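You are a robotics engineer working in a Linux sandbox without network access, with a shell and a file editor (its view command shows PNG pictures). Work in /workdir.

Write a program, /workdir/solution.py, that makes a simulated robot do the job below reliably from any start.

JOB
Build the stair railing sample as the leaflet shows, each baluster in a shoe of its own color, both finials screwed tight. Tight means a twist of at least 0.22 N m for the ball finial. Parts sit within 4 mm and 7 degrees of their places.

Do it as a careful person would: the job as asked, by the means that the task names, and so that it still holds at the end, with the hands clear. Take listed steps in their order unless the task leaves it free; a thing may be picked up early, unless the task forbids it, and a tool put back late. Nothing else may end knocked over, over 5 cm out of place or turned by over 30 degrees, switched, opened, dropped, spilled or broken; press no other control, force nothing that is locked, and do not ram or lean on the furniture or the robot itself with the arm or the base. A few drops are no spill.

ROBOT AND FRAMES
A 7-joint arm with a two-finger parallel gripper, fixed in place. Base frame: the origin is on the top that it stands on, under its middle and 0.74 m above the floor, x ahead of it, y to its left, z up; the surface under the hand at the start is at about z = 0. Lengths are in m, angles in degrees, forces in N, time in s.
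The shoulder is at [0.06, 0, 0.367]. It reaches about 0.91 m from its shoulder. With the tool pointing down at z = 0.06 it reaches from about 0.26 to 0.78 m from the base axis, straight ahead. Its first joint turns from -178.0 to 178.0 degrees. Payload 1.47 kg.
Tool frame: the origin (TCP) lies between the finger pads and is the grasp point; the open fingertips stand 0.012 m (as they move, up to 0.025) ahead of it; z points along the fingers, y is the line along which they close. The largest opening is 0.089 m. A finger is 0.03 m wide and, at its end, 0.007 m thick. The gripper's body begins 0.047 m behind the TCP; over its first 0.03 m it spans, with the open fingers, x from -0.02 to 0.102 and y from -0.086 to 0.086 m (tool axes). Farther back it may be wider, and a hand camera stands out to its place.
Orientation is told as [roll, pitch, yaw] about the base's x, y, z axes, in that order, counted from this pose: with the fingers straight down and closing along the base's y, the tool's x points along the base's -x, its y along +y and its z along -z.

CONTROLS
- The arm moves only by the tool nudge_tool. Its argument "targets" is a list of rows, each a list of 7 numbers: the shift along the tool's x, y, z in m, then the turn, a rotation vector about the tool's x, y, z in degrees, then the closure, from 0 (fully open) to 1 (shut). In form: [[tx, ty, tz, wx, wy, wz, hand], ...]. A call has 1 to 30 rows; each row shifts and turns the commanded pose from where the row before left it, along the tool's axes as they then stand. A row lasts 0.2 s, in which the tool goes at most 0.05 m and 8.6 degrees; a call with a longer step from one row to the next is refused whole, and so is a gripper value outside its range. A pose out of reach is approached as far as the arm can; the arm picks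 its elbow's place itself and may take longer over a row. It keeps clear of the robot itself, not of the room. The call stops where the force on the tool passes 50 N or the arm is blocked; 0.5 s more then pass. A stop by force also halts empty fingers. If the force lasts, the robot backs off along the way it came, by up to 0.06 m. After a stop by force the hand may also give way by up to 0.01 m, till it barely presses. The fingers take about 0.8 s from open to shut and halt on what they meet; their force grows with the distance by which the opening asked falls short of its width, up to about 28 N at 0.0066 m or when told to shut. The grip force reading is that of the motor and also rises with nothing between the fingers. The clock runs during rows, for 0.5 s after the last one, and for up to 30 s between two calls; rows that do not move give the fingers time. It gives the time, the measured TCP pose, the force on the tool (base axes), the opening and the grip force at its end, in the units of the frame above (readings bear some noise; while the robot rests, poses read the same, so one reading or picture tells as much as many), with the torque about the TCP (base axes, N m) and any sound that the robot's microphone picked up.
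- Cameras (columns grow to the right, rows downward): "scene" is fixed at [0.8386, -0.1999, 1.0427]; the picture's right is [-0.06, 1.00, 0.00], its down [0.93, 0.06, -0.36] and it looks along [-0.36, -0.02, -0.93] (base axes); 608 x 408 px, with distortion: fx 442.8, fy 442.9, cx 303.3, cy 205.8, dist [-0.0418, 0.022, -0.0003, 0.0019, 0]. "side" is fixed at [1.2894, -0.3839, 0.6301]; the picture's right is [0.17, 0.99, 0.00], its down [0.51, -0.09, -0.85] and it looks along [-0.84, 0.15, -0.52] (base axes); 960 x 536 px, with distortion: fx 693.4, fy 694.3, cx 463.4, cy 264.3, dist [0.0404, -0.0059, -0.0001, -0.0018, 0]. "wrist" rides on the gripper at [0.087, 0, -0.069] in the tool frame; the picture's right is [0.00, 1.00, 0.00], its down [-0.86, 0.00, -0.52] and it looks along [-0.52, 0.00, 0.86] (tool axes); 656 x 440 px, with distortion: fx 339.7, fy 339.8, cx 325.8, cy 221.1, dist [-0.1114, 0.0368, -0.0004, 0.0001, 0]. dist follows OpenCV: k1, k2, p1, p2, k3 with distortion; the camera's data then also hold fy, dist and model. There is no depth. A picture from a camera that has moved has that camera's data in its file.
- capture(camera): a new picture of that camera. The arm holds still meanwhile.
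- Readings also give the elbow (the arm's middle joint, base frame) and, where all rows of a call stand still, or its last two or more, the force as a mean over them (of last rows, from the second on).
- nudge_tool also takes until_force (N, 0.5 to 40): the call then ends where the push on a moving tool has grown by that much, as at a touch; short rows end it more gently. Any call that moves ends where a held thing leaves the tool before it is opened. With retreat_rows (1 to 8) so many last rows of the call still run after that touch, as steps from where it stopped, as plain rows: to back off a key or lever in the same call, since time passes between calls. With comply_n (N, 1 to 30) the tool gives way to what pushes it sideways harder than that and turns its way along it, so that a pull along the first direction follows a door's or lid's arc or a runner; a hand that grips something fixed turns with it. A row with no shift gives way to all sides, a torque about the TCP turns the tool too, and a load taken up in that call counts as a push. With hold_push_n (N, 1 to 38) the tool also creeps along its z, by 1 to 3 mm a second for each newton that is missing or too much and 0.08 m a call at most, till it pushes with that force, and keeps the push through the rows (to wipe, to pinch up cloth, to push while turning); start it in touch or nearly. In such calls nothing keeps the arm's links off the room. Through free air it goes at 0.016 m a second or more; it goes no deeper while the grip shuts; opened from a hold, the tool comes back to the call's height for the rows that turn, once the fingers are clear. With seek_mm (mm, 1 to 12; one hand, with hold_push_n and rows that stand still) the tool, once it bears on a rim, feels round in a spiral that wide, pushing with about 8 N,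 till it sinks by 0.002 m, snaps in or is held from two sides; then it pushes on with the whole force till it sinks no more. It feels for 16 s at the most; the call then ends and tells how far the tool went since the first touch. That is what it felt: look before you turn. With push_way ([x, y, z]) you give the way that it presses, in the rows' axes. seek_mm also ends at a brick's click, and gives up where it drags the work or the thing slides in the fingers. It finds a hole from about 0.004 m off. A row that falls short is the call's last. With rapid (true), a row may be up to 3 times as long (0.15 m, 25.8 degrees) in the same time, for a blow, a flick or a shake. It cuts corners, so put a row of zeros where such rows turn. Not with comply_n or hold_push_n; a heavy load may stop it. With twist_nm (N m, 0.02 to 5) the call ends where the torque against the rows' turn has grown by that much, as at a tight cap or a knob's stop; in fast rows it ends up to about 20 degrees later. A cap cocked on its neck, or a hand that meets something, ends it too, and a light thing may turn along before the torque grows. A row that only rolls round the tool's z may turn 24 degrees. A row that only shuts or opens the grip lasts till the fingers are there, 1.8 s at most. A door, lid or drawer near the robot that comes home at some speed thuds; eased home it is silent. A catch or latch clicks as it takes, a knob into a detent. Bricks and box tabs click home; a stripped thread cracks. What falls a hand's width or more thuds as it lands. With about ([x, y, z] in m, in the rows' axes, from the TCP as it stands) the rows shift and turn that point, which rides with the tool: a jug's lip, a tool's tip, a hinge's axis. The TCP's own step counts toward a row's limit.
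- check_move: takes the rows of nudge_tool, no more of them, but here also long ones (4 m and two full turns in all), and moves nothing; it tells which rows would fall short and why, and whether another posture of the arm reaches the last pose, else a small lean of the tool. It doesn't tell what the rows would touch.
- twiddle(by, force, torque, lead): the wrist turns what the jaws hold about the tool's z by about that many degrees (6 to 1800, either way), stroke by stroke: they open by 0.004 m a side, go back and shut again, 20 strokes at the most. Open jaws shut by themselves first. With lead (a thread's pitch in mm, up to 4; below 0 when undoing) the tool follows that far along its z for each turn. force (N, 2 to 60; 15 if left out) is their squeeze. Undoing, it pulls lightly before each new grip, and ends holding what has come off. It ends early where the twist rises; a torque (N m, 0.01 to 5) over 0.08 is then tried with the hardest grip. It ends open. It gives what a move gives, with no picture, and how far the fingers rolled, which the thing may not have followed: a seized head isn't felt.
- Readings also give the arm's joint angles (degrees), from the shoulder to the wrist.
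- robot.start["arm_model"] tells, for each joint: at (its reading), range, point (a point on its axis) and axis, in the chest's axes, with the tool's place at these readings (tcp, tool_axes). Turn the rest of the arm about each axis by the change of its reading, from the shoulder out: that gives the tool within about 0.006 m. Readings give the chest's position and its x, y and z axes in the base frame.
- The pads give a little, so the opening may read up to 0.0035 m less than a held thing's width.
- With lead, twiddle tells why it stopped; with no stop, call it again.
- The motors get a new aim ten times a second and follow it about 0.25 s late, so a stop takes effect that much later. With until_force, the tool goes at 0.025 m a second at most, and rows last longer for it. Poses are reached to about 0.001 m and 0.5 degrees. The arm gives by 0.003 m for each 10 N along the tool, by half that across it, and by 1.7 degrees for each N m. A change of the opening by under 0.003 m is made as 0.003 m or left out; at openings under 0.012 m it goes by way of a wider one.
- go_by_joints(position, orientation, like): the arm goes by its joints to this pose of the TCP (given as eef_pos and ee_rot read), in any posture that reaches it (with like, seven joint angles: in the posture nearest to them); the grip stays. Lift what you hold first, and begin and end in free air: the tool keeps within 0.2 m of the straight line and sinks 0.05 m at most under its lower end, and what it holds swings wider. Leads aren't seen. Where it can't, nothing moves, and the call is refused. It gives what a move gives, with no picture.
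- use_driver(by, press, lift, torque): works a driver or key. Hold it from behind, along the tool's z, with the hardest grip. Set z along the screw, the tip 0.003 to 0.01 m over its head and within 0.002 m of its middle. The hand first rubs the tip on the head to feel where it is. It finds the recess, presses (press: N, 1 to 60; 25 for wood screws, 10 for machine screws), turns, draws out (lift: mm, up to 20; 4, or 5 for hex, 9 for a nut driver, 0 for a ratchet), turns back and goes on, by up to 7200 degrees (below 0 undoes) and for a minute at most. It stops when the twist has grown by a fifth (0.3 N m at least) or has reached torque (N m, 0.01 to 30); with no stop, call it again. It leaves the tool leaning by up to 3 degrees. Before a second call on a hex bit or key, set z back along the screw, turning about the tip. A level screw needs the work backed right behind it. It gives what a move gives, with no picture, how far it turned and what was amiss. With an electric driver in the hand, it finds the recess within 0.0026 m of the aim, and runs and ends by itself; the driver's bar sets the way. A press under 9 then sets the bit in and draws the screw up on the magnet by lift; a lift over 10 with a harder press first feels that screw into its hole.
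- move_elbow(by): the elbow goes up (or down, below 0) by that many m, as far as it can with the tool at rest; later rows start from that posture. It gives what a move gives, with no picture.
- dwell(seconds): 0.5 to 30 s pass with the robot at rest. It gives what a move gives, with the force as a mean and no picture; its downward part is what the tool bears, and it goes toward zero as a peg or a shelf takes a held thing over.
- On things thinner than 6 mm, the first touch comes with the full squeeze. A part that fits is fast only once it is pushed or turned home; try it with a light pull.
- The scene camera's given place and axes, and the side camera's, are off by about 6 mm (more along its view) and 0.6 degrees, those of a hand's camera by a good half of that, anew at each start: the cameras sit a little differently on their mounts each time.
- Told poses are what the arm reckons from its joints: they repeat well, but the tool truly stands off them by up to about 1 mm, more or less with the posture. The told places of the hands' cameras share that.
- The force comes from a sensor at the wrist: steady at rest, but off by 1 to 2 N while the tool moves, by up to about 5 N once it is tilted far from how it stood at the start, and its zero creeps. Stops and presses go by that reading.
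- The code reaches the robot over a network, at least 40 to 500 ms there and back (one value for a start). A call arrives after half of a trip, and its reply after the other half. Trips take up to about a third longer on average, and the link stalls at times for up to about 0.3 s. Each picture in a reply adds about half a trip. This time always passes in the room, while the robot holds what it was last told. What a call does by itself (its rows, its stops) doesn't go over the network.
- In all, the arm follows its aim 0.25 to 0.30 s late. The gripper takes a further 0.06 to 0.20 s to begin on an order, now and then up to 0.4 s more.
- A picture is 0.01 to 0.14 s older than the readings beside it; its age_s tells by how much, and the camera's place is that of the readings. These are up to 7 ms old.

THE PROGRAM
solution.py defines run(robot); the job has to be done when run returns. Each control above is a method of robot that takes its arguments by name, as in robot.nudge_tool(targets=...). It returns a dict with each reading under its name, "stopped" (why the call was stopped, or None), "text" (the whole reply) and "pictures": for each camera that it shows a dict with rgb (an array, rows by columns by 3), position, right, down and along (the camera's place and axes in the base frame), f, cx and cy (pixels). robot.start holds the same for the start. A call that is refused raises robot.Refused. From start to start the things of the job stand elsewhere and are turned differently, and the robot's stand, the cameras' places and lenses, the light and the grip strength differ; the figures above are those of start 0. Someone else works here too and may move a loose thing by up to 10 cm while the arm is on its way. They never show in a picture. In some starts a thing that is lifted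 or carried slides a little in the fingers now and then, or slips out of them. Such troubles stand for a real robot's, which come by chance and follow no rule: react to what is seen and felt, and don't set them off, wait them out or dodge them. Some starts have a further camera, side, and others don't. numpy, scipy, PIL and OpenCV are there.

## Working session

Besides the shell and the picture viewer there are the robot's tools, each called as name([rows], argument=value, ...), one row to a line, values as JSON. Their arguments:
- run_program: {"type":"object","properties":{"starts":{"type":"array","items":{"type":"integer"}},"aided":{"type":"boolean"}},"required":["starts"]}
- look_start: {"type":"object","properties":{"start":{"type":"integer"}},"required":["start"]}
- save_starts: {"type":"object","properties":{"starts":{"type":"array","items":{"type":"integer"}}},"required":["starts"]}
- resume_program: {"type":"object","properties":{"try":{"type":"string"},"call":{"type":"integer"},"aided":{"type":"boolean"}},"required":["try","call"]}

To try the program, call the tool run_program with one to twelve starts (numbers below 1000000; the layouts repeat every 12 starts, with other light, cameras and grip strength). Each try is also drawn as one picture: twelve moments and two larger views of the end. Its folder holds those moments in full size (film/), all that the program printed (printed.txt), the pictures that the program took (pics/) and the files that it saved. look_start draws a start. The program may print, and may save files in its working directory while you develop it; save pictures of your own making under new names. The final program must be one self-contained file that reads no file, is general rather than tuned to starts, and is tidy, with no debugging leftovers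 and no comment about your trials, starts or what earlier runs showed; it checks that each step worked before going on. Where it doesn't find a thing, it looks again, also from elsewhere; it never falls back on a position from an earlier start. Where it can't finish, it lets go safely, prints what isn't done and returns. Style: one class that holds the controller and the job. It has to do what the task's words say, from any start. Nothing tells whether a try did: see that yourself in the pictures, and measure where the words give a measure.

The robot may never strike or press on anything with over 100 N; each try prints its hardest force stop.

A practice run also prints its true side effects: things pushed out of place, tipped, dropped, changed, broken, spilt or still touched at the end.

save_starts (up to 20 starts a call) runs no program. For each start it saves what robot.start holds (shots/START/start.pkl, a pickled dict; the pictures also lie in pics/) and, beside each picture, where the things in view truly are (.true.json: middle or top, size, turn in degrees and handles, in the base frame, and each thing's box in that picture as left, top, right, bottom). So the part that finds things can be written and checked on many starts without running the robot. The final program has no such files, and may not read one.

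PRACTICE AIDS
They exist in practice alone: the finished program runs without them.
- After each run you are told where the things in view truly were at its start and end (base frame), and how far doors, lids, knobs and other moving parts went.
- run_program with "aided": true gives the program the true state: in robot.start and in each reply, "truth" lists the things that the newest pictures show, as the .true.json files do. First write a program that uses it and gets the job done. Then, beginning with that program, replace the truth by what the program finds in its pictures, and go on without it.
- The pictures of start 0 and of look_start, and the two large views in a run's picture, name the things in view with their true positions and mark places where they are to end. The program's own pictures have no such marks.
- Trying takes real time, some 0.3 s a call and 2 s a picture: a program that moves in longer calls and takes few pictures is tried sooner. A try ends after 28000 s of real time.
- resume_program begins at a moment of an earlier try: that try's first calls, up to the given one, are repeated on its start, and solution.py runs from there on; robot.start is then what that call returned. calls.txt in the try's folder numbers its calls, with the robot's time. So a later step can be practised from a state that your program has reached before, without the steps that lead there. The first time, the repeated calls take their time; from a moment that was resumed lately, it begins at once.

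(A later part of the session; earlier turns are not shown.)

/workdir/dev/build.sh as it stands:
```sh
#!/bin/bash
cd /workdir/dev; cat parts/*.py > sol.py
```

```bash
cd /workdir/dev; cat parts/50_vision.py
```

```text
# ---------------------------------------------------------------- what the things look like

def loft(rings, sides=4, x=0.0, y=0.0):
    """A surface through rings (half length, half width, height[, twist]) listed up the outside."""
    rings = np.array([(*ring, 0)[:4] for ring in rings], float)
    angle = (np.arange(sides + 1) + 0.5) * 2 * np.pi / sides
    corners = np.c_[np.cos(angle), np.sin(angle)] * (np.sqrt(2) if sides == 4 else 1)
    return carry(shift(x, y, rings[:, 2]) @ turn(2, rings[:, 3]),
                 np.dstack([corners * rings[:, None, :2], np.zeros((len(rings), sides + 1))]))


def even(*rings):
    """Rings as long as they are wide, from (half width, height) in mm."""
    return [(half / 1000, half / 1000, z / 1000, *wind) for half, z, *wind in rings]


def rounded(half_x, half_y, z, radius, angles):
    return [(half_x - radius * (1 - np.cos(a)), half_y - radius * (1 - np.cos(a)), z + radius * np.sin(a))
            for a in np.radians(angles)]


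def sampled(colored, plain, spacing):
    """Edge points with the normals of both faces, points of the colored faces, and all triangles."""
    edges, triangles = [], []
    for mesh in colored + plain:
        a, b, c, d = mesh[:-1, :-1], mesh[:-1, 1:], mesh[1:, 1:], mesh[1:, :-1]
        normals = unit(np.cross(c - a, d - b))
        triangles.append(np.concatenate([np.stack(t, 2).reshape(-1, 3, 3) for t in ((a, b, c), (a, c, d))]))
        for crease in ((a[1:], b[1:], normals[:-1], normals[1:]), (a, d, np.roll(normals, 1, 1), normals)):
            for start, end, one, other in np.stack(crease, 2).reshape(-1, 4, 3):
                count = int(np.ceil(norm(end - start) / spacing - 0.3)) if one @ other < 0.9995 else 0
                edges += [(start + (end - start) * (k + 1) / (count + 1), one, other) for k in range(count)]
    rng = np.random.default_rng(0)
    skin = np.concatenate(triangles[:len(colored)])
    areas = np.cross(skin[:, 1] - skin[:, 0], skin[:, 2] - skin[:, 0])
    picks = rng.choice(len(skin), 160, p=norm(areas, axis=1) / norm(areas, axis=1).sum())
    faces = np.einsum("nk,nkd->nd", rng.dirichlet([2, 2, 2], len(picks)), skin[picks])
    return SimpleNamespace(edges=rng.permutation(np.array(edges)), faces=np.stack([faces, unit(areas[picks])], 1),
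                           triangles=np.concatenate(triangles))


def build_shapes():
    arc = np.linspace(0, 90, 5)
    slab = [(0.175, 0.055, 0.004)] + rounded(0.175, 0.055, 0.025, 0.005, arc) + [(0.17, 0.02, TREAD_TOP)]
    pockets = [loft(even((27, 30), (15.5, 30), (15.5, 27), (6.6, 27), (6.6, 8)), x=x) for x in POCKETS.values()]
    posts = [loft(rings, sides, x) for x in (-POST_X, POST_X) for rings, sides in (
        (even((20, 65), (20, 155), (19, 156), (0, 156)), 4), (even((4, 156), (4, 194)), 16))]
    shoe = even((6.6, 0), (15, 0), (15, 12.5), (10.5, 20), (8.5, 20), (6.6, 18), (6.6, 0), (15, 0))
    twisted = even((0, -78, -180), (6, -78, -180), *[(6, z, 4.5 * z) for z in np.arange(-40, 41, 2.5)],
                   (6, 78, 180), (0, 78, 180))
    half = [(11.5, 4.5), (6.5, 12.5), (8.2, 15), (8.2, 19), (6, 22), (6, 78), (0, 78)]
    knuckle = even(*[(w, -z) for w, z in half[::-1]], *half)
    rail = ([(0.165, 0, 0)] + rounded(0.17, 0.024, 0.005, 0.005, arc - 90)
            + rounded(0.17, 0.024, 0.023, 0.005, arc) + [(0.165, 0.006, RAIL_HEIGHT)])
    bores = [loft(even((7, 28), (4.6, 28), (4.6, 0), (7, 0)), 12, x) for x in (-POST_X, POST_X)]
    ball = [(18 * np.cos(a), 29 + 18 * np.sin(a)) for a in np.radians(np.linspace(-54, 90, 13))]
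    finial = even((0, 0), (17, 0), (17, 10.5), *ball)
    battens = [loft([(0.1, 0.007, 0), (0.1, 0.007, 0.011), (0.1, 0, 0.011)], y=y) for y in (-0.055, 0.055)]
    ties = [loft([(0.006, 0.048, 0), (0.006, 0.048, 0.004), (0, 0.048, 0.004)], x=x) for x in (-0.05, 0.05)]
    board = carry(shift(0, -0.029, 0.1325) @ turn(0, 63),
                  loft([(0.21, 0.1485, -0.003), (0.21, 0.1485, 0), (0.19, 0.13, 0)]))
    top = loft([(*TABLE_HALF, -0.002), (*TABLE_HALF, 0), (*(TABLE_HALF - 0.1), 0)])
    return {"tread": sampled([loft(slab)], pockets + posts, 0.005), "shoe": sampled([loft(shoe)], [], 0.0025),
            "twisted": sampled([loft(twisted)], [], 0.003), "knuckle": sampled([loft(knuckle)], [], 0.003),
            "rail": sampled([loft(rail)], bores, 0.005), "finial": sampled([loft(finial, 24)], [], 0.005),
            "rest": sampled(battens + ties, [], 0.006), "leaflet": sampled([board], [], 0.015),
            "table": sampled([top], [], 0.02)}


SHAPES = build_shapes()

# How each thing can lie on a flat top, and through how many degrees its heading ranges.
RESTING = {
    "leaflet": [(shift(), 70)], "tread": [(shift(), 180)], "rest": [(shift(), 180)], "rail": [(shift(), 180)],
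    "shoe": [(shift(), 90), (shift(z=SHOE_HEIGHT) @ turn(0, 180), 90), (shift(0, 0.008, 0.015) @ turn(0, 90), 360)],
    "twisted": [(shift(z=z) @ turn(0, 90), 180) for z in (0.018, 0.0085)],
    "knuckle": [(shift(z=z) @ turn(0, 90), 180) for z in (0.018, 0.0115)],
    "finial": [(shift(0, 0.024, 0.017) @ turn(0, 88), 360), (shift(), 1)],
}


# ---------------------------------------------------------------- pictures

def tints(rgb, cast=None):
    """Log red/green, log green/blue and log brightness, counted from the grey of the table."""
    light = np.log(cv2.GaussianBlur(rgb.astype(np.float32), (0, 0), 0.7) + 6)
    tint = np.dstack([light[..., 0] - light[..., 1], light[..., 1] - light[..., 2], light.mean(2)])
    pixels = cv2.blur(tint, (9, 9))[::4, ::4].reshape(-1, 3)
    pixels = pixels[pixels[:, 2] > np.median(pixels[:, 2]) - 0.45]
    warmth = pixels[:, 0] + pixels[:, 1]
    grey = np.median(pixels[warmth < np.percentile(warmth, 20)], 0)
    if cast is not None:
        grey[:2] = cast
    return tint - grey, grey[:2]


def ramp(value, low, high):
    return np.clip((value - low) / (high - low), 0, 1)


def color_map(view, name):
    """How much each pixel looks like this thing, from 0 to 1."""
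    color = name.split()[0] if name.split()[0] in COLORS + ("table", "leaflet") else "wood"
    if color not in view.colors:
        view.colors[color] = color_share(view.tint, color)
    return view.colors[color]


def color_share(tint, color):
    red, yellow, light = np.moveaxis(tint, 2, 0)
    strength, hue = np.hypot(red, yellow), np.degrees(np.arctan2(yellow, red))
    neutral, vivid = ramp(strength, 0.16, 0.08), ramp(strength, 0.2, 0.32)
    if color == "black":
        return ramp(light, -0.45, -0.75) * ramp(strength, 0.3, 0.2)
    if color == "silver":
        ground = cv2.medianBlur(np.uint8(255 * ramp(light, -1.5, 1)), 61) / 102 - 1.5
        return neutral * ramp(np.abs(light - ground), 0.04, 0.14) * ramp(light, -0.9, -0.6)
    if color == "gold":
        return vivid * ramp(hue, 60, 68)
    if color == "copper":
        return vivid * ramp(hue, 49, 43)
    if color == "table":
        return ramp(red + yellow, 0.15, 0.07) * ramp(np.abs(light), 0.6, 0.4)
    if color == "leaflet":
        print_marks = ramp(np.abs(light - cv2.blur(light, (5, 5))), 0.025, 0.06)
        return np.maximum(ramp(cv2.blur(print_marks, (11, 11)), 0.05, 0.3) * ramp(light, -0.3, 0), ramp(light, 0.2, 0.5))
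    return ramp(strength, 0.16, 0.28) * ramp(hue, 42, 47) * ramp(hue, 68, 62)


def make_view(picture, blockers, mount=np.eye(4), cast=None):
    """A picture with its camera, its edge maps, and a mask without the robot (spheres in the base frame)."""
    rgb = cv2.GaussianBlur(picture["rgb"].astype(np.float32), (0, 0), 0.6)
    dx, dy = (cv2.Sobel(rgb, cv2.CV_32F, *order, scale=1 / 8) for order in ((1, 0), (0, 1)))
    xx, xy, yy = (dx * dx).mean(2), (dx * dy).mean(2), (dy * dy).mean(2)
    view = SimpleNamespace(
        rgb=rgb, grain=cv2.GaussianBlur(np.dstack([xx - yy, 2 * xy]) / (xx + yy + 12)[..., None], (0, 0), 0.8),
        camera=pose(np.array([picture[axis] for axis in ("right", "down", "along")]).T, picture["position"]) @ mount,
        focal=np.array([picture["f"], picture.get("fy", picture["f"])]), colors={},
        centre=np.array([picture["cx"], picture["cy"]]), dist=picture.get("dist", [0] * 5),
        open=np.pad(np.ones(np.subtract(rgb.shape[:2], 2), np.uint8), 1))
    view.tint, view.cast = tints(picture["rgb"], cast)
    for *middle, radius in blockers:
        depth = (middle - view.camera[:3, 3]) @ view.camera[:3, 2]
        if depth > radius + 0.01:
            ball = project(view, middle + radius * unit(grid(*[[-1, -0.4, 0.4, 1]] * 3)))
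            cv2.fillConvexPoly(view.open, cv2.convexHull(np.int32(ball)), 0)
    view.open = cv2.erode(view.open, np.ones((7, 7), np.uint8))
    return view


def project(view, points, camera=None):
    camera = view.camera if camera is None else camera
    local = (points - camera[:3, 3]) @ camera[:3, :3]
    depth = np.maximum(local[..., 2], 1e-4)
    x, y = np.clip(local[..., 0] / depth, -1.6, 1.6), np.clip(local[..., 1] / depth, -1.6, 1.6)
    k1, k2, p1, p2, k3 = view.dist
    r2 = x * x + y * y
    stretch = 1 + r2 * (k1 + r2 * (k2 + r2 * k3)) + 2 * (p1 * y + p2 * x)
    return np.stack([x * stretch + p2 * r2, y * stretch + p1 * r2], -1) * view.focal + view.centre


def read(image, pixels):
    return image[np.clip(pixels[..., 1] + 0.5, 0, image.shape[0] - 1).astype(int),
                 np.clip(pixels[..., 0] + 0.5, 0, image.shape[1] - 1).astype(int)]


def hidden(eyes, points, solids):
    """Whether a solid stands between eye and point."""
    points, eyes = np.broadcast_arrays(points, eyes)
    starts, ways = np.float32(points.reshape(-1, 3).T), np.float32((eyes - points).reshape(-1, 3).T)
    blocked = np.zeros(starts.shape[1], bool)
    for frame, half, radius in zip(np.float32(solids[0]), np.float32(solids[1]), np.float32(solids[2])):
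        pace = 1 / (frame[:3, :3].T @ ways + 1e-9)
        middle, spread = frame[:3, :3].T @ (frame[:3, 3:] - starts) * pace, (half + 0.8 * radius)[:, None] * abs(pace)
        enter, leave = (middle - spread).max(0), (middle + spread).min(0)
        blocked |= (enter < leave) & (enter > 0.01) & (enter < 1)
    return blocked.reshape(points.shape[:-1])


def self_hidden(shape, eye, points):
    """Whether a thing's own surface hides points of it, all in its frame."""
    corner, one, other = shape.triangles[:, 0], *np.moveaxis(shape.triangles[:, 1:] - shape.triangles[:, :1], 1, 0)
    rays, start = unit(points - eye), eye - corner
    scale = rays @ np.cross(other, one).T
    scale[np.abs(scale) < 1e-14] = 1e-14
    u, v = rays @ np.cross(other, start).T / scale, rays @ np.cross(start, one).T / scale
    reach = (other * np.cross(start, one)).sum(1) / scale
    short = (reach > 0) & (reach < norm(points - eye, axis=1)[:, None] - 0.004)
    return ((u > 0) & (v > 0) & (u + v < 1) & short).any(1)


def outline(edges, eyes):
    """For each eye: which edges show, which of them are silhouettes, and the way across each."""
    point, one, other = edges[:, 0], edges[:, 1], edges[:, 2]
    sight = unit(eyes[..., None, :] - point)
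    front, behind = dot(sight, one) > 0, dot(sight, other) > 0
    sharp, outward = dot(one, other) < 0.9, one + other
    across = np.cross(np.where(sharp[:, None], np.cross(one, other), np.cross(sight, outward)), sight)
    across = unit(across) * np.where(dot(across, outward) < 0, -1, 1)[..., None]
    return (front != behind) | (sharp & front), front != behind, across


def thinned(shape, count):
    """The shape with so few samples that about this many edge points show at once."""
    showing = outline(shape.edges, np.array([0.11, 0.23, 0.4]))[0].mean()
    return SimpleNamespace(edges=shape.edges[:int(count / showing)], faces=shape.faces[:count])


def evidence(view, name, frames, shape, solids=None):
    """For each pose: how well edges, inner color and outer color agree, and the share that is in view."""
    color, eyes = color_map(view, name), carry(inv(frames), view.camera[None, :3, 3])[:, 0]
    shown, rim, across = outline(shape.edges, eyes)
    points, faces = carry(frames, shape.edges[:, 0]), carry(frames, shape.faces[:, 0])
    at, spots = project(view, points), project(view, faces)
    normal = unit(project(view, carry(frames, shape.edges[:, 0] + 1e-4 * across)) - at)
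    facing = dot(eyes[:, None] - shape.faces[:, 0], shape.faces[:, 1]) > 0
    seen, lit = shown * read(view.open, at), facing * read(view.open, spots)
    if solids is not None:
        seen = seen * ~hidden(view.camera[:3, 3], points, solids)
        lit = lit * ~hidden(view.camera[:3, 3], faces, solids)
    grain, (nx, ny) = read(view.grain, at), np.moveaxis(normal, -1, 0)
    aligned = grain[..., 0] * (nx * nx - ny * ny) + grain[..., 1] * 2 * nx * ny
    return [(weights * values).sum(1) / (weights.sum(1) + 1) for weights, values in (
        (seen, aligned), (lit, read(color, spots)), (seen * rim, read(color, at + 4 * normal)), (shown, seen))]


def likeness(view, name, frames, shape, solids=None):
    scores = []
    for start in range(0, len(frames), 500):
        edges, inner, outer, share = evidence(view, name, frames[start:start + 500], shape, solids)
        scores.append((1.5 * edges + inner - 0.7 * outer) * np.minimum(share / 0.7, 1))
    return np.concatenate(scores)


def search(score, spots, lying, step, degrees):
    """The pose that scores best, from each way of lying at each spot, narrowed down in rounds."""
    places, lying = np.repeat(spots, len(lying), 0), np.tile(lying, (len(spots), 1, 1))
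    scores = score(pose(None, places) @ lying, 30)
    rng = np.random.default_rng(0)
    for keep, reach in ((150, 0.5), (40, 0.35), (20, 0.2), (10, 0.1)):
        best = np.repeat(np.argsort(-scores)[:keep], 10)
        jitter = reach * rng.normal(size=(len(best), 3)) * (np.arange(len(best)) % 10 > 0)[:, None]
        places, lying = places[best] + jitter * [step, step, 0], turn(2, degrees * jitter[:, 2]) @ lying[best]
        scores = score(pose(None, places) @ lying, 100)
    best = np.argmax(scores)
    return pose(None, places[best]) @ lying[best]


def find_table(views):
    """The table's frame, with y towards the wall: grey ends at its front and ends, and goes on at its back."""
    half_x, half_y = TABLE_HALF
    rim = np.array([(x, -half_y, 0, 0, -1, 0) for x in np.linspace(-0.55, 0.55, 12)]
                   + [(side * half_x, y, 0, side, 0, 0) for side in (-1, 1) for y in np.linspace(-0.3, 0.2, 6)])
    back = np.array([(x, half_y + 0.06, 0) for x in np.linspace(-0.55, 0.55, 12)])

    def score(frames, count):
        total = 0
        for view in views:
            grey = (color_map(view, "table") - 0.5) * view.open
            for width in (0.05,) if count < 50 else (0.008, 0.025, 0.06):
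                inner, outer = (read(grey, project(view, carry(frames, rim[:, :3] + way * rim[:, 3:])))
                                for way in (-width, width))
                total = total + np.minimum(inner, -outer).sum(1) + 0.3 * (inner - outer).sum(1)
            total = total + 0.3 * read(grey, project(view, carry(frames, back))).sum(1)
        return total

    spots = np.c_[grid(*[np.arange(-0.7, 0.71, 0.05)] * 2), np.zeros(29 * 29)]
    return search(score, spots, turn(2, np.arange(0, 360, 6)), 0.05, 6)


def edge_offsets(view, at, normal, reach):
    """How far along its normal each point lies from a strong edge nearby, and that edge's weight."""
    steps = np.arange(-reach - 1, reach + 1.01, 0.25)
    lines = np.float32([(at + side * normal[:, ::-1] * [-1, 1])[:, None] + steps[:, None] * normal[:, None]
                        for side in (-0.7, 0, 0.7)])
    profile = np.mean([cv2.remap(view.rgb, line[..., 0], line[..., 1], cv2.INTER_CUBIC) for line in lines], 0)
    slope, steps = norm(profile[:, 4:] - profile[:, :-4], axis=2), steps[3:-3]
    before, here, after = slope[:, :-2], slope[:, 1:-1], slope[:, 2:]
    peaks = np.where((here >= before) & (here >= after), here, 0)
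    best = np.arange(len(at)), (np.sqrt(peaks) * np.exp(-0.5 * (steps / reach) ** 2)).argmax(1)
    bend = np.minimum(before[best] - 2 * here[best] + after[best], -1e-6)
    return steps[best[1]] + 0.25 * np.clip(0.5 * (before[best] - after[best]) / bend, -1, 1), ramp(peaks[best], 3, 15)


def fit(views, name, frame, about, slack, solids, mount_slack=np.zeros(6), reaches=(5, 3, 2, 1.5, 1.5)):
    """Lays a thing's edges on those in the pictures.

    The thing may shift along and turn about the axes of `about` by some `slack`, and the camera
    on its mount by some `mount_slack`. Returns the thing's pose and the mount's correction.
    """
    shape, scale, values = SHAPES[kind_of(name)], np.r_[slack, mount_slack], np.zeros(12)

    def poses(values):
        return about @ twist(values[:6] * scale[:6]) @ inv(about) @ frame, twist(values[6:] * scale[6:])

    for reach in reaches:
        now, mount = poses(values)
        rows, offsets, weights = [np.eye(12)], [-values], [np.ones(12)]
        for view in views:
            camera = view.camera @ mount
            eye = carry(inv(now), camera[None, :3, 3])[0]
            shown, _, across = outline(shape.edges, eye)
            points, across = shape.edges[shown, 0], across[shown]
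            at = project(view, carry(now, points), camera)
            normal = unit(project(view, carry(now, points + 1e-4 * across), camera) - at)
            good = (read(view.open, at + reach * normal) * read(view.open, at - reach * normal) > 0)
            good &= ~hidden(camera[:3, 3], carry(now, points), solids) & ~self_hidden(shape, eye, points)
            if not good.any():
                continue
            points, at, normal = points[good], at[good], normal[good]
            moved = [poses(values + 1e-3 * change) for change in np.eye(12)]
            rows.append(np.stack([((project(view, carry(thing, points), view.camera @ seat) - at) * normal).sum(1)
                                  for thing, seat in moved], 1) * 1e3)
            offset, weight = edge_offsets(view, at, normal, reach)
            offsets.append(offset)
            weights.append(weight)
        rows, offsets, weights = np.vstack(rows), np.concatenate(offsets), np.concatenate(weights)
        change = np.zeros(12)
        for tolerance in reach * np.array([1, 0.6, 0.4, 0.3, 0.3]):
            trust = weights / (1 + ((offsets - rows @ change) / tolerance) ** 2)
            trust[:12] = 1
            change = np.linalg.solve(rows.T * trust @ rows, rows.T * trust @ offsets)
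        values = values + change
    return poses(values)


# For each kind: the spacing of the search, the height of its colored middle, and that patch's radius.
SEARCH = {"leaflet": (0.02, 0.13, 0.1), "tread": (0.012, 0.03, 0.045),
          "rail": (0.012, 0.025, 0.02), "rest": (0.008, 0.01, 0.065), "twisted": (0.006, 0.018, 0.006),
          "knuckle": (0.006, 0.018, 0.008), "shoe": (0.005, 0.012, 0.012), "finial": (0.006, 0.018, 0.014)}
ON_TOP = np.array([0.004, 0.004, 0, 0, 0, 0.06])


def middle_of(name, frame):
    return pose(None, carry(frame, SOLIDS[kind_of(name)][:1, :3])[0])


def detect(view, name, spots, solids, table):
    """Seeks a thing at those spots that show its color. Returns its likeness and its pose."""
    step, height, radius = SEARCH[kind_of(name)]
    patch = np.c_[radius * grid(*[np.linspace(-0.8, 0.8, 5)] * 2), np.full(25, height)]
    pixels = project(view, spots[:, None] + patch)
    share = (read(color_map(view, name), pixels) * read(view.open, pixels)).mean(1)
    order = np.argsort(-share)[:(share > 0.1).sum()]
    order = order[~hidden(view.camera[:3, 3], spots[order] + [0, 0, height + 0.008], solids)][:600]
    if not len(order):
        return 0, None
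    shapes = {count: thinned(SHAPES[kind_of(name)], count) for count in (30, 100)}
    degrees = min(np.degrees(1.3 * step / np.abs(shapes[30].faces[:, 0]).max()), 20)
    lying = np.concatenate([turn(2, heading(table) + np.arange(-span / 2, span / 2, degrees)) @ frame
                            for frame, span in RESTING[kind_of(name)]])
    frame = search(lambda frames, count: likeness(view, name, frames, shapes[count], solids if len(frames) < 300 else None),
                   spots[order], lying, step, degrees)
    frame = fit([view], name, frame, middle_of(name, frame), ON_TOP * step / 0.006, solids)[0]
    return likeness(view, name, frame[None], SHAPES[kind_of(name)], solids)[0], frame
```

```bash
cd /workdir/dev; cat parts/60_control.py parts/99_run.py; cat common.py w.py dbg.py v6.py v7.py
```

```text
# ---------------------------------------------------------------- the controller and the job

SHOES, BARS = [f"{color} shoe" for color in COLORS], [f"{color} bar" for color in COLORS]
FINIALS = ["first finial", "second finial"]
SURE = 1.0


class RailingBuilder:
    """Keeps track of the things, drives the arm among them, and builds the railing step by step.

    A step that does not work raises RuntimeError; the job then looks again and repeats it.
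    """

    def __init__(self, robot):
        self.robot = robot
        self.rng = np.random.default_rng(0)
        self.things = {"stand": np.eye(4)}
        self.placed = []
        self.held, self.hold = None, None
        self.closure = 0.0
        self.mount, self.mount_doubt, self.cast = np.eye(4), 0.005, None
        self.note(robot.start)
        self.view = self.wrist_view(robot.start["pictures"]["wrist"])
        self.eye = inv(self.tool) @ self.view.camera

    # ------------------------------------------------------------ moving

    def note(self, reply):
        self.reply, self.opening = reply, reply["opening"]
        self.tool = pose(Rotation.from_euler("xyz", reply["ee_rot"], degrees=True).as_matrix() @ DOWN[:3, :3],
                         reply["eef_pos"])
        self.joints = np.radians(reply["joint angles"])
        return reply["stopped"]

    def nudge(self, rows, **options):
        return self.note(self.robot.nudge_tool(
            targets=[[*map(float, row), float(self.closure)] for row in rows], **options))

    def glide(self, *targets, pace=0.02, **options):
        """Straight moves of the tool through these poses. Returns why the arm stopped, if it did."""
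        rows, here = [], self.tool
        for target in targets:
            distance, angle = gap(here, target)
            count = int(max(distance / pace, angle / (250 * pace))) + 1
            frames = [blend(here, target, k / count) for k in range(count + 1)]
            rows += [untwist(inv(a) @ b) * [1, 1, 1, *[180 / np.pi] * 3] for a, b in zip(frames, frames[1:])]
            here = target
        rows += [] if options else [np.zeros(6)]
        for start in range(0, len(rows), 30):
            stopped = self.nudge(rows[start:start + 30], **options)
            if stopped:
                return stopped
        return None

    def set_opening(self, opening):
        closure = float(np.clip(1 - opening / FULL_OPENING, 0, 1))
        if abs(closure - self.closure) > 0.005:
            self.closure = closure
            self.nudge([np.zeros(6)])

    def others(self, *names):
        return {name: frame for name, frame in self.things.items() if name not in names}

    def load(self):
        """The spheres of the hand and of what it holds."""
        hand = hand_spheres(self.opening)
        return np.vstack([hand, thing_spheres(kind_of(self.held), self.hold)]) if self.held else hand

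    def go(self, goal):
        """Goes to a posture by a clear way, and keeps what it holds over the table where it can."""
        load, solids, table = self.load(), solids_of(self.things), inv(self.things["table"])

        def room(joints, over_table):
            tools, links = forward(joints)
            least = np.minimum(clearance(tools, load, solids), arm_clearance(links, self.things, load))
            inside = (TABLE_HALF - np.abs((table @ tools)[:, :2, 3])).min(1)
            return np.minimum(least, inside) if over_table else least

        for over_table in (True, False) if self.held else (False,):
            stops = route(self.joints, goal, lambda joints: room(joints, over_table), self.rng)
            if stops:
                break
        else:
            raise RuntimeError("no clear way")
        for start, end in zip([self.joints] + stops, stops):
            for joints in pieces(start, end):
                tool = forward(joints)[0]
                angles = Rotation.from_matrix(tool[:3, :3] @ DOWN[:3, :3].T).as_euler("xyz", degrees=True)
                stopped = self.note(self.robot.go_by_joints(
                    position=tool[:3, 3].tolist(), orientation=angles.tolist(), like=np.degrees(joints).tolist()))
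                if stopped:
                    raise RuntimeError(f"stopped on the way: {stopped}")
        self.nudge([np.zeros(6)])

    # ------------------------------------------------------------ seeing

    def hand_outline(self, margin):
        hand = hand_spheres(self.opening)
        return np.c_[carry(self.tool, hand[:, :3]), hand[:, 3] + margin]

    def wrist_view(self, picture):
        return make_view(picture, self.hand_outline(self.mount_doubt), self.mount, self.cast)

    def room_view(self, picture):
        links = forward(self.joints)[1]
        arm = [(*carry(links[int(link)], np.array([middle]))[0], radius) for link, *middle, radius in ARM]
        return make_view(picture, np.vstack([self.hand_outline(0.01), arm, thing_spheres("stand", np.eye(4))]))

    def capture(self):
        self.view = self.wrist_view(self.robot.capture(camera="wrist")["pictures"]["wrist"])
        return self.view

    def screens(self, *names):
        """The solids that may hide these things."""
        things = self.others("table", *names)
        if self.held and self.held not in names:
            things[self.held] = self.tool @ self.hold
        return solids_of(things)

    def in_sight(self, cameras, points, solids):
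        """Which points each of these places of the hand camera would show."""
        frame = cv2.erode(self.view.open, np.ones((41, 41), np.uint8))
        sight = points - cameras[:, None, :3, 3]
        pixels = project(self.view, carry(inv(cameras), points), np.eye(4))
        return ((read(frame, pixels) > 0) & (dot(sight, sight) < 0.56 ** 2) & (unit(sight)[..., 2] < -0.55)
                & ~hidden(cameras[:, None, :3, 3], points, solids))

    def look(self, points, weights, distance, names=(), unlike=()):
        """Takes a picture from a place nearby that shows the most of these points, unlike earlier views."""
        count = 500
        targets = points[self.rng.choice(len(points), count, p=weights / weights.sum())]
        if np.ptp(points, axis=0).max() < distance:
            targets[:] = np.average(points, 0, weights)
        azimuth, roll = self.rng.uniform(0, 360, (2, count))
        cameras = (pose(None, targets) @ turn(2, azimuth) @ turn(1, 180 - self.rng.uniform(0, 45, count))
                   @ turn(2, roll) @ turn(0, -6) @ shift(z=-distance * self.rng.uniform(0.9, 1.2, count)))
        tools = cameras @ inv(self.eye)
        free = clearance(tools, self.load(), solids_of(self.things)) > 0.025
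        cameras, tools = cameras[free], tools[free]
        shown = self.in_sight(cameras, points, self.screens(*names)) @ weights
        cost = 12 * (1 - shown / max(shown.max(), 1e-9))
        for view in unlike:
            cost += 2 * np.maximum(np.einsum("nij,ij->n", cameras[:, :3, :3], view.camera[:3, :3]) - 1, 0)
        for batch in np.array_split(np.argsort(cost), 4):
            index, joints, strain = ways(tools[batch, None], self.things, self.load(), 100)
            if len(index):
                self.go(joints[np.argmin(cost[batch[index]] + strain + 1.5 * travel(joints, self.joints))])
                return self.capture()
        raise RuntimeError("no place to look from")

    def spots(self, step, margin, *names):
        """Places on the table, this far from its edges, where nothing else is known to be."""
        cells = grid(*[np.arange(margin - half, half - margin, step) for half in TABLE_HALF])
        spots = carry(self.things["table"], np.c_[cells, np.zeros(len(cells))])
        for box in zip(*solids_of(self.others("table", "rest", *names))):
            spots = spots[box_distance(spots + [0, 0, 0.012], *box) > 0.006]
        return spots

    def recognize(self, name, views, near=None, radius=0.0):
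        """Seeks a thing in pictures, if asked only near a place. Notes it if it is surely there."""
        spots = self.spots(SEARCH[kind_of(name)][0], 0.03, name)
        if near is not None:
            spots = spots[norm(spots[:, :2] - near[:2], axis=1) < radius]
        score, frame = max((detect(view, name, spots, self.screens(name), self.things["table"]) for view in views),
                           key=lambda found: found[0])
        if score > SURE:
            self.things[name] = frame
        return score > SURE


def run(robot):
    RailingBuilder(robot).build()
import pickle, json, numpy as np, cv2
def load(s): return pickle.load(open(f'/workdir/shots/{s}/start.pkl','rb'))
def truth(s):
    T={}
    import glob
    out=[]
    for f in sorted(glob.glob(f'/workdir/shots/{s}/pics/*.true.json')):
        for t in json.load(open(f))['things']:
            if not any(o['name']==t['name'] and o['centre']==t['centre'] for o in out): out.append(t)
    return out
def save(name,rgb): cv2.imwrite('/workdir/out/'+name, cv2.cvtColor(np.ascontiguousarray(rgb),cv2.COLOR_RGB2BGR))
def proj(c,P):
    P=np.atleast_2d(P)-c['position']; R=np.array([c['right'],c['down'],c['along']]); X=P@R.T
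    x=X[:,0]/X[:,2];y=X[:,1]/X[:,2];k1,k2,p1,p2,k3=c['dist'];r2=x*x+y*y;d=1+k1*r2+k2*r2*r2
    return np.c_[c['f']*(x*d+2*p1*x*y+p2*(r2+2*x*x))+c['cx'],c['fy']*(y*d+p1*(r2+2*y*y)+2*p2*x*y)+c['cy']]
def rect(c,O,ex,ey,w,h,res,grid=0):
    """image of plane O+u*ex+v*ey, u in w=(a,b), v in h=(a,b)"""
    u=np.arange(w[0],w[1],res);v=np.arange(h[0],h[1],res);U,V=np.meshgrid(u,v)
    P=np.array(O)+U.reshape(-1,1)*ex+V.reshape(-1,1)*ey
    uv=proj(c,P).reshape(len(v),len(u),2).astype(np.float32)
    im=cv2.remap(c['rgb'],uv[...,0],uv[...,1],cv2.INTER_CUBIC)
    if grid:
        o=im.copy()
        for k in range(int(np.ceil(w[0]/grid)),int(w[1]/grid)+1):
            x=int(round((k*grid-w[0])/res));cv2.line(o,(x,0),(x,len(v)),(255,0,0) if k==0 else (0,255,255),1)
        for k in range(int(np.ceil(h[0]/grid)),int(h[1]/grid)+1):
            y=int(round((k*grid-h[0])/res));cv2.line(o,(0,y),(len(u),y),(255,0,0) if k==0 else (0,255,255),1)
        im=cv2.addWeighted(im,.7,o,.3,0)
        for k in range(int(np.ceil(w[0]/grid)),int(w[1]/grid)+1):
            if k%2==0: cv2.putText(im,'%g'%round(k*grid*1000,1),(int((k*grid-w[0])/res)-8,10),0,.35,(255,255,0),1)
        for k in range(int(np.ceil(h[0]/grid)),int(h[1]/grid)+1):
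            if k%2==0: cv2.putText(im,'%g'%round(k*grid*1000,1),(0,int((k*grid-h[0])/res)+4),0,.35,(255,255,0),1)
    return im
def gam(im,g=.6): return (255*(im/255.)**g).astype(np.uint8)
def layout(s):
    out=[]
    for k in range(s%12,48,12):
        for t in truth(k):
            if not any(o['name']==t['name'] and np.linalg.norm(np.subtract(o['centre'],t['centre']))<.01 for o in out): out.append(t)
    return out
from common import *
from sol import *
def world_from_truth(ts, extra=None):
    W={'stand':np.eye(4)};k=0
    for t in ts:
        n=t['name'];c=t['centre'];F=shift(c[0],c[1],0)@turn(2,t['yaw']);col=n.split()[0]
        if n=='stair tread': W['tread']=F;W['table']=F@shift(0,.07,0)
        elif 'shoe' in n: W[col+' shoe']=shift(z=c[2]-.01)@F
        elif n=='baluster rest': W['rest']=F
        elif 'baluster' in n: W[col+' bar']=shift(z=c[2])@F@turn(0,t['tilt'])
        elif 'handrail' in n: W['rail']=shift(z=c[2]-.014)@F
        elif 'finial' in n: W[('left','right')[k]+' finial']=shift(z=c[2])@F@turn(1,-t['tilt'])@shift(z=-.0235);k+=1
        elif 'leaflet' in n: W['leaflet']=F
    if extra:
        if 'rest' not in W:
            a,b=W['copper bar'][:3,3],W['silver bar'][:3,3];W['rest']=shift(*((a+b)/2)[:2])@turn(2,np.degrees(np.arctan2(*(a-b)[1::-1])))
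        if 'leaflet' not in W: W['leaflet']=W['tread']@shift(-.3,.285,0)
    return W
def draw(view,name,frame,im,zoom=1,col=(0,255,0),solids=None):
    sh=SHAPES[kind_of(name)];eye=carry(inv(frame),view.camera[None,:3,3])[0]
    s=outline(sh.edges,eye)[0];P=sh.edges[s,0];P=P[~self_hidden(sh,eye,P)];P=carry(frame,P)
    if solids is not None: P=P[~hidden(view.camera[:3,3],P,solids)]
    uv=project(view,P);uv=uv[read(view.open,uv)>0]
    for p in ((uv+.5)*zoom-.5).round().astype(int): cv2.circle(im,tuple(p.tolist()),1 if zoom>2 else 0,col,-1)
def handblock(T,op,m=.005):
    h=hand_spheres(op);return np.c_[carry(T,h[:,:3]),h[:,3]+m]
def armblock(q):
    L=forward(q)[1];return np.array([[*carry(L[int(l)],np.array([[x,y,z]]))[0],r] for l,x,y,z,r in ARM])
def zoomed(rgb,z): return cv2.resize(gam(rgb,.75),None,fx=z,fy=z,interpolation=cv2.INTER_CUBIC)
def flat_about(F,name): return pose(None,carry(F,SOLIDS[kind_of(name)][:1,:3])[0])
FLAT=np.array([.004,.004,0,0,0,.05])
def tool_of(r): return pose(Rotation.from_euler('xyz',r['ee_rot'],degrees=True).as_matrix()@DOWN[:3,:3],r['eef_pos'])
def start_view(d,cam):
    b=handblock(tool_of(d),.0887)
    if cam!='wrist': b=np.vstack([b,armblock(np.radians(d['joint angles'])),thing_spheres('stand',np.eye(4))])
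    return make_view(d['pictures'][cam],b)
def err(n,F,G):
    k=kind_of(n);S=SYMMETRIES.get(k,turn(2,[0,180]) if k!='leaflet' else turn(2,[0]))
    return norm((middle_of(n,F)-middle_of(n,G))[:2,3])*1000,min(gap(F@s,G)[1] for s in S)
import sys,time,pickle
sys.path.insert(0,'/workdir/dev')
from sol import *
import sol
np.set_printoptions(precision=4,suppress=True,linewidth=200)
class Spy:
    """logs every call"""
    def __init__(s,r): s.r=r;s.start=r.start;s.Refused=r.Refused;s.n=0;s.verbose=True
    def __getattr__(s,k):
        def f(**a):
            s.n+=1
            try: r=getattr(s.r,k)(**a)
            except Exception as e: print('  #%d %s REFUSED %s'%(s.n,k,e));raise
            o={x:y for x,y in a.items() if x not in('targets','position','orientation','like','camera')}
            if k!='capture' and k!='check_move' and (s.verbose or r.get('stopped') or o):
                print('  #%d %s t%.0f p%s F%s M%s op%.4f ff%.0f %s %s'%(s.n,k[:5],r['time_s'],r['eef_pos'],r['contact_force'],r['moment'],r['opening'],r['finger_force'],o or '',r.get('stopped') or ''))
                if k=='twiddle' or 'seek_mm' in a: print('     TEXT',r['text'][:700].replace('\n',' | '))
            return r
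        return f
class Dev(RailingBuilder):
    def __init__(s,robot):
        s.log=[];super().__init__(Spy(robot))
    def wrist_view(s,p):
        s.log.append(dict(p=p,tool=s.tool,opening=s.opening,things=dict(s.things),held=s.held,hold=s.hold,mount=s.mount,cast=s.cast,n=s.robot.n,joints=s.joints))
        return super().wrist_view(p)
    def dump(s): pickle.dump(s.log,open('log.pkl','wb'))
from w import *
import time,sys,types
from multiprocessing import Pool
def builder(s,run='009'):
    L=pickle.load(open(f'../runs/{run}_start{s}/log.pkl','rb'));b=RailingBuilder(types.SimpleNamespace(start=load(s)))
    b.things={k:v for k,v in L[1]['things'].items()};return b,L
def views_of(b,L):
    out=[]
    for l in L: b.tool,b.opening=l['tool'],l['opening'];out.append(b.wrist_view(l['p']))
    return out
def one(s):
    b,L=builder(s);W=world_from_truth(layout(s),1);o=[]
    V=views_of(b,L[1:]);b.recognize('tread',V[:3]);T=b.things['tread']
    T,M=fit(V,'tread',T,T,ON_TOP,b.screens('tread'),[.004]*3+[.008]*3,(10,7,5,3,2,1.5,1.5));b.things['tread']=T
    T2,M2=fit(V[5:],'tread',T,T,ON_TOP,b.screens('tread'),[.004]*3+[.008]*3,(10,7,5,3,2,1.5,1.5))
    b.mount,b.mount_doubt,b.cast=M,.002,np.median([v.cast for v in V],0);casts=np.std([v.cast for v in V],0);V=views_of(b,L[1:])
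    tb=find_table(V[:5]+[start_view(load(s),'scene')]);b.things['table']=tb;e=inv(W['table'])@tb
    o.append('%d tread %s M %s dM %s tab %d,%d,%.1f cast sd %s'%(s,np.round(err('tread',T,W['tread']),1),(untwist(M)*1000).round(1),(untwist(inv(M)@M2)*1000).round(1),*e[:2,3]*1000,heading(e),casts.round(3)))
    t=time.time();r=''
    for n in ['rail','gold bar','copper bar','black bar','silver bar','rest']+SHOES+['left finial','right finial']:
        sp=b.spots(SEARCH[kind_of(n)][0],.03,n);res=[detect(v,n,sp,b.screens(n),tb) for v in V[:5]]
        res=[x for x in res if x[1] is not None]
        if n=='left finial':
            F=max(res,key=lambda x:x[0])[1]
            if err(n,F,W['right finial'])[0]<err(n,F,W[n])[0]: W[n],W['right finial']=W['right finial'],W[n]
        ok=lambda F,m=n:(e:=err(m,F,W[m]))[0]<8 and e[1]<15
        tp=[x for x in res if ok(x[1])];fp=[x for x in res if not ok(x[1]) and not (n=='left finial' and ok(x[1],'right finial'))]
        a=max([x[0] for x in tp],default=0);c=max(fp,key=lambda x:x[0],default=(0,None))
        r+=' %s %.2f/%.2f%s'%(''.join(w[:2] for w in n.split()),a,c[0],'(%d,%d)'%err(n,c[1],W[n]) if c[0]>min(a,1) else '');b.things[n]=W[n]
    o.append('  '+r+' t%.0f'%(time.time()-t));return '\n'.join(o)
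if __name__=='__main__':
    cv2.setNumThreads(1)
    for r in Pool(2).imap(one,[0,1,2,3,4,5,6,8,9,10,11]): print(r,flush=True)
from v6 import *
rows={n:[] for n in('silver shoe','black shoe','silver bar')};st={}
for s in [0,1,2,3,4,5,6,8,9,10,11]:
    b,L=builder(s);W=world_from_truth(layout(s),1);b.things=W
    V=views_of(b,L[1:]);T=W['tread']
    T,M=fit(V,'tread',T,T,ON_TOP,b.screens('tread'),[.004]*3+[.008]*3,(10,7,5,3,2,1.5,1.5))
    b.mount,b.mount_doubt,b.cast=M,.002,np.median([v.cast for v in V],0);V=views_of(b,L[1:])
    pickle.dump((M,b.cast),open(f'/tmp/cal{s}.pkl','wb'))
    for n in rows:
        c=middle_of(n,W[n])[:3,3]
        k=max(range(5),key=lambda k:evidence(V[k],n,W[n][None],SHAPES[kind_of(n)],b.screens(n))[3][0]-norm(V[k].camera[:3,3]-c));v=V[k]
        u=project(v,c);h=26 if 'shoe' in n else 78
        cr=lambda im:cv2.resize(cv2.getRectSubPix(im,(2*h,2*h),tuple(u.tolist())),(156,156),interpolation=cv2.INTER_CUBIC)
        rows[n].append(np.vstack([cr(gam(L[k+1]['p']['rgb'],.75)),cr(np.uint8(255*np.dstack([ramp(v.tint[...,2],-.6,-1.1),color_map(v,'silver'),ramp(v.tint[...,2],0,.3)])))]))
save('a.png',np.vstack([np.hstack(r) for r in rows.values()]))
```

View /workdir/start0/pics/000_scene.png

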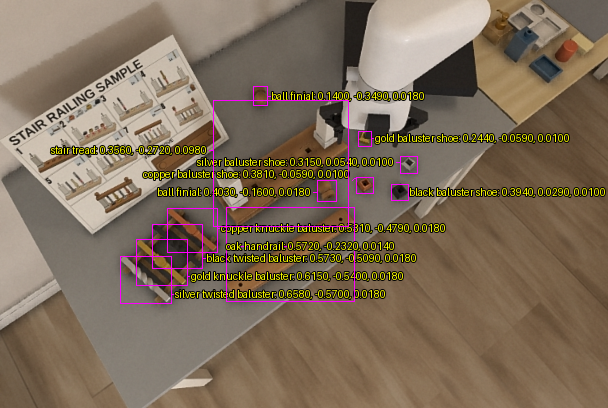

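View /workdir/start0/pics/000_side.png

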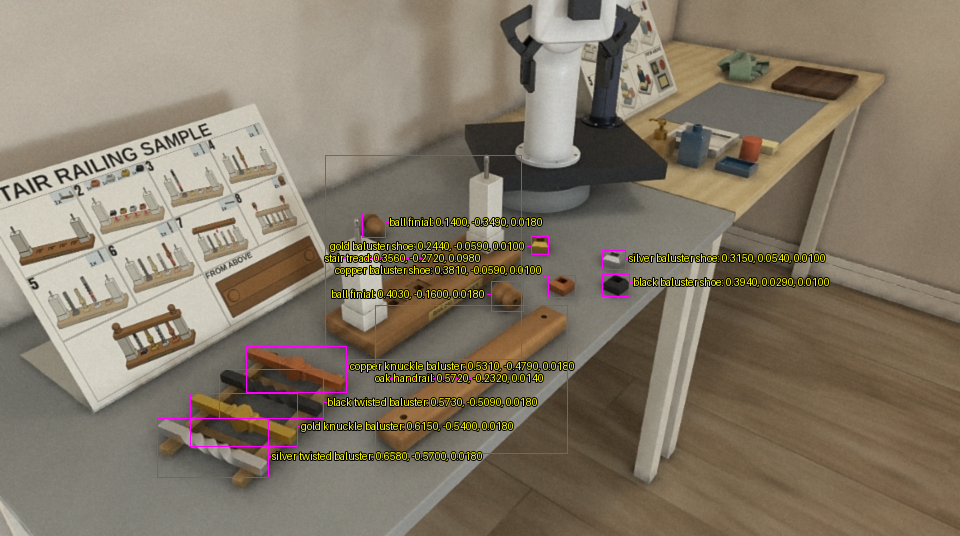

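```bash
cd /workdir/dev; cat lay.py p1.py; ls ../out ../runs; cat ../solution.py
```

```text
from common import *
from sol import *
ims=[]
for s in range(12):
    im=np.full((520,520,3),255,np.uint8)
    ts=layout(s);print(s,len(ts));tr=[t for t in ts if 'tread' in t['name']][0]
    F=shift(*tr['centre'][:2])@turn(2,tr['yaw']);Fi=inv(F)
    def px(P): P=carry(Fi,np.c_[P,np.zeros(len(P))]);return np.c_[260+P[:,0]*420,300-P[:,1]*420].astype(np.int32)
    def box(c,yaw,h,col,th=-1):
        P=carry(shift(*c[:2])@turn(2,yaw),np.array([[-h[0],-h[1],0],[h[0],-h[1],0],[h[0],h[1],0],[-h[0],h[1],0]]))[:,:2]
        cv2.fillPoly(im,[px(P)],col) if th<0 else cv2.polylines(im,[px(P)],True,col,th)
    box(carry(F,np.array([[0,.07,0]]))[0],tr['yaw'],(.6,.35),(200,200,200),1)
    for t in ts:
        n=t['name'];col=(0,0,0) if 'black' in n else (220,180,0) if 'gold' in n else (150,150,170) if 'silver' in n else (220,90,30) if 'copper' in n else (170,130,90)
        box(t['centre'],t['yaw'],np.array(t['size'][:2])/2,col,1 if 'rest' in n or 'leaf' in n else -1)
    for x in(-.142,.142): box(carry(F,np.array([[x,0,0]]))[0],tr['yaw'],(.02,.02),(255,255,255))
    box([0,.04],0,(.14,.18),(0,0,255),2)
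    c=px(np.array([[.06,0]]))[0];cv2.circle(im,tuple(c.tolist()),int(.063*420),(0,0,255),1);cv2.circle(im,tuple(c.tolist()),int(.72*420),(0,200,255),1)
    cv2.putText(im,str(s),(5,25),0,.8,(255,0,0),2)
    ims.append(im[100:450])
    if s in (0,10): print([(t['name'],t['centre'],t['size'],t['yaw']) for t in ts])
save('a.png',np.vstack([np.hstack(ims[i:i+3]) for i in (0,3,6,9)]))
from w import *
import time
G,C,P=bar_grips()
print(G[np.argmin(C)].round(3))
for s in range(12):
    W=world_from_truth(layout(s),1);out=[]
    for col in COLORS:
        n=col+' bar';others={k:v for k,v in W.items() if k!=n};t=time.time()
        hand=hand_spheres(.026)
        res=[]
        for roll in (0,10,20,30,40):
            T=(W[n]@SYMMETRIES['twisted'])[:,None,None]@turn(2,[-roll,roll] if roll else [0])[None,:,None]@G[None,None]
            T=T.reshape(-1,len(G),4,4);si,gi=np.nonzero(T[...,2,2]<-.5)
            room=clearance(T[si,gi],hand,solids_of(others));ok=room>.002;si,gi=si[ok],gi[ok]
            o=np.argsort(C[gi]);si,gi=si[o],gi[o];_,u=np.unique(si*1000+P[gi],return_index=True);si,gi=si[u],gi[u]
            i,q,c=ways(backed_off(T[si,gi],[0,.03,.06]),W,hand)
            if len(i):
                res.append('r%d:%s'%(roll,','.join('%d'%p for p in np.unique(P[gi[i]]))))
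                if (P[gi[i]]>=15).any(): break
        print(s,col,' '.join(res),'%.1fs'%(time.time()-t))
        del W[n]
        if col=='silver': break
../out:
a.png
b.png
leaf0.png
leafs.png
scene.png
scenes0.png
scenes1.png
side.png
sides0.png
sides1.png
sides2.png
wrists.png

../runs:
002_start0
003_start10
004_start2
005_start10
006_start10
009_start0
009_start1
009_start10
009_start11
009_start2
009_start3
009_start4
009_start5
009_start6
009_start7
009_start8
009_start9
010_start7
import sys;sys.path.insert(0,'/workdir/dev')
from w import *
def run(robot):
    q=np.radians(robot.start['joint angles']);print(robot.start['joint angles'],robot.start['text'][:300]);W=world_from_truth(layout(7),1)
    b=armblock(q);P=carry(inv(W['table']),b[:,:3]);print(np.c_[ARM[:,0],P,P[:,1]+b[:,3]].round(3)[[0,1,2,3,5,6,7,8,9,10,11,15,16,17,19]])
    print([float(clearance(forward(q)[1][l],ARM[ARM[:,0]==l,1:],solids_of({'stand':np.eye(4)}),.2).round(3)) for l in range(1,6)])
    for c in ('side','scene'):
        try: save(c+'.png',robot.capture(camera=c)['pictures'][c]['rgb'])
        except Exception as e: print(e)
```

```bash
cd /workdir/dev; sh build.sh; OMP_NUM_THREADS=1 python3 lay.py | tail -3 | cut -c1-300
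```

```text
10 14
[('black baluster shoe', [0.296, -0.251, 0.01], [0.03, 0.03, 0.02], -6.0), ('black twisted baluster', [-0.139, -0.448, 0.018], [0.017, 0.017, 0.156], 12.0), ('gold baluster shoe', [0.375, -0.049, 0.01], [0.03, 0.03, 0.02], -101.0), ('gold knuckle baluster', [-0.19, -0.459, 0.018], [0.023, 0.023, 0.1
11 12
```

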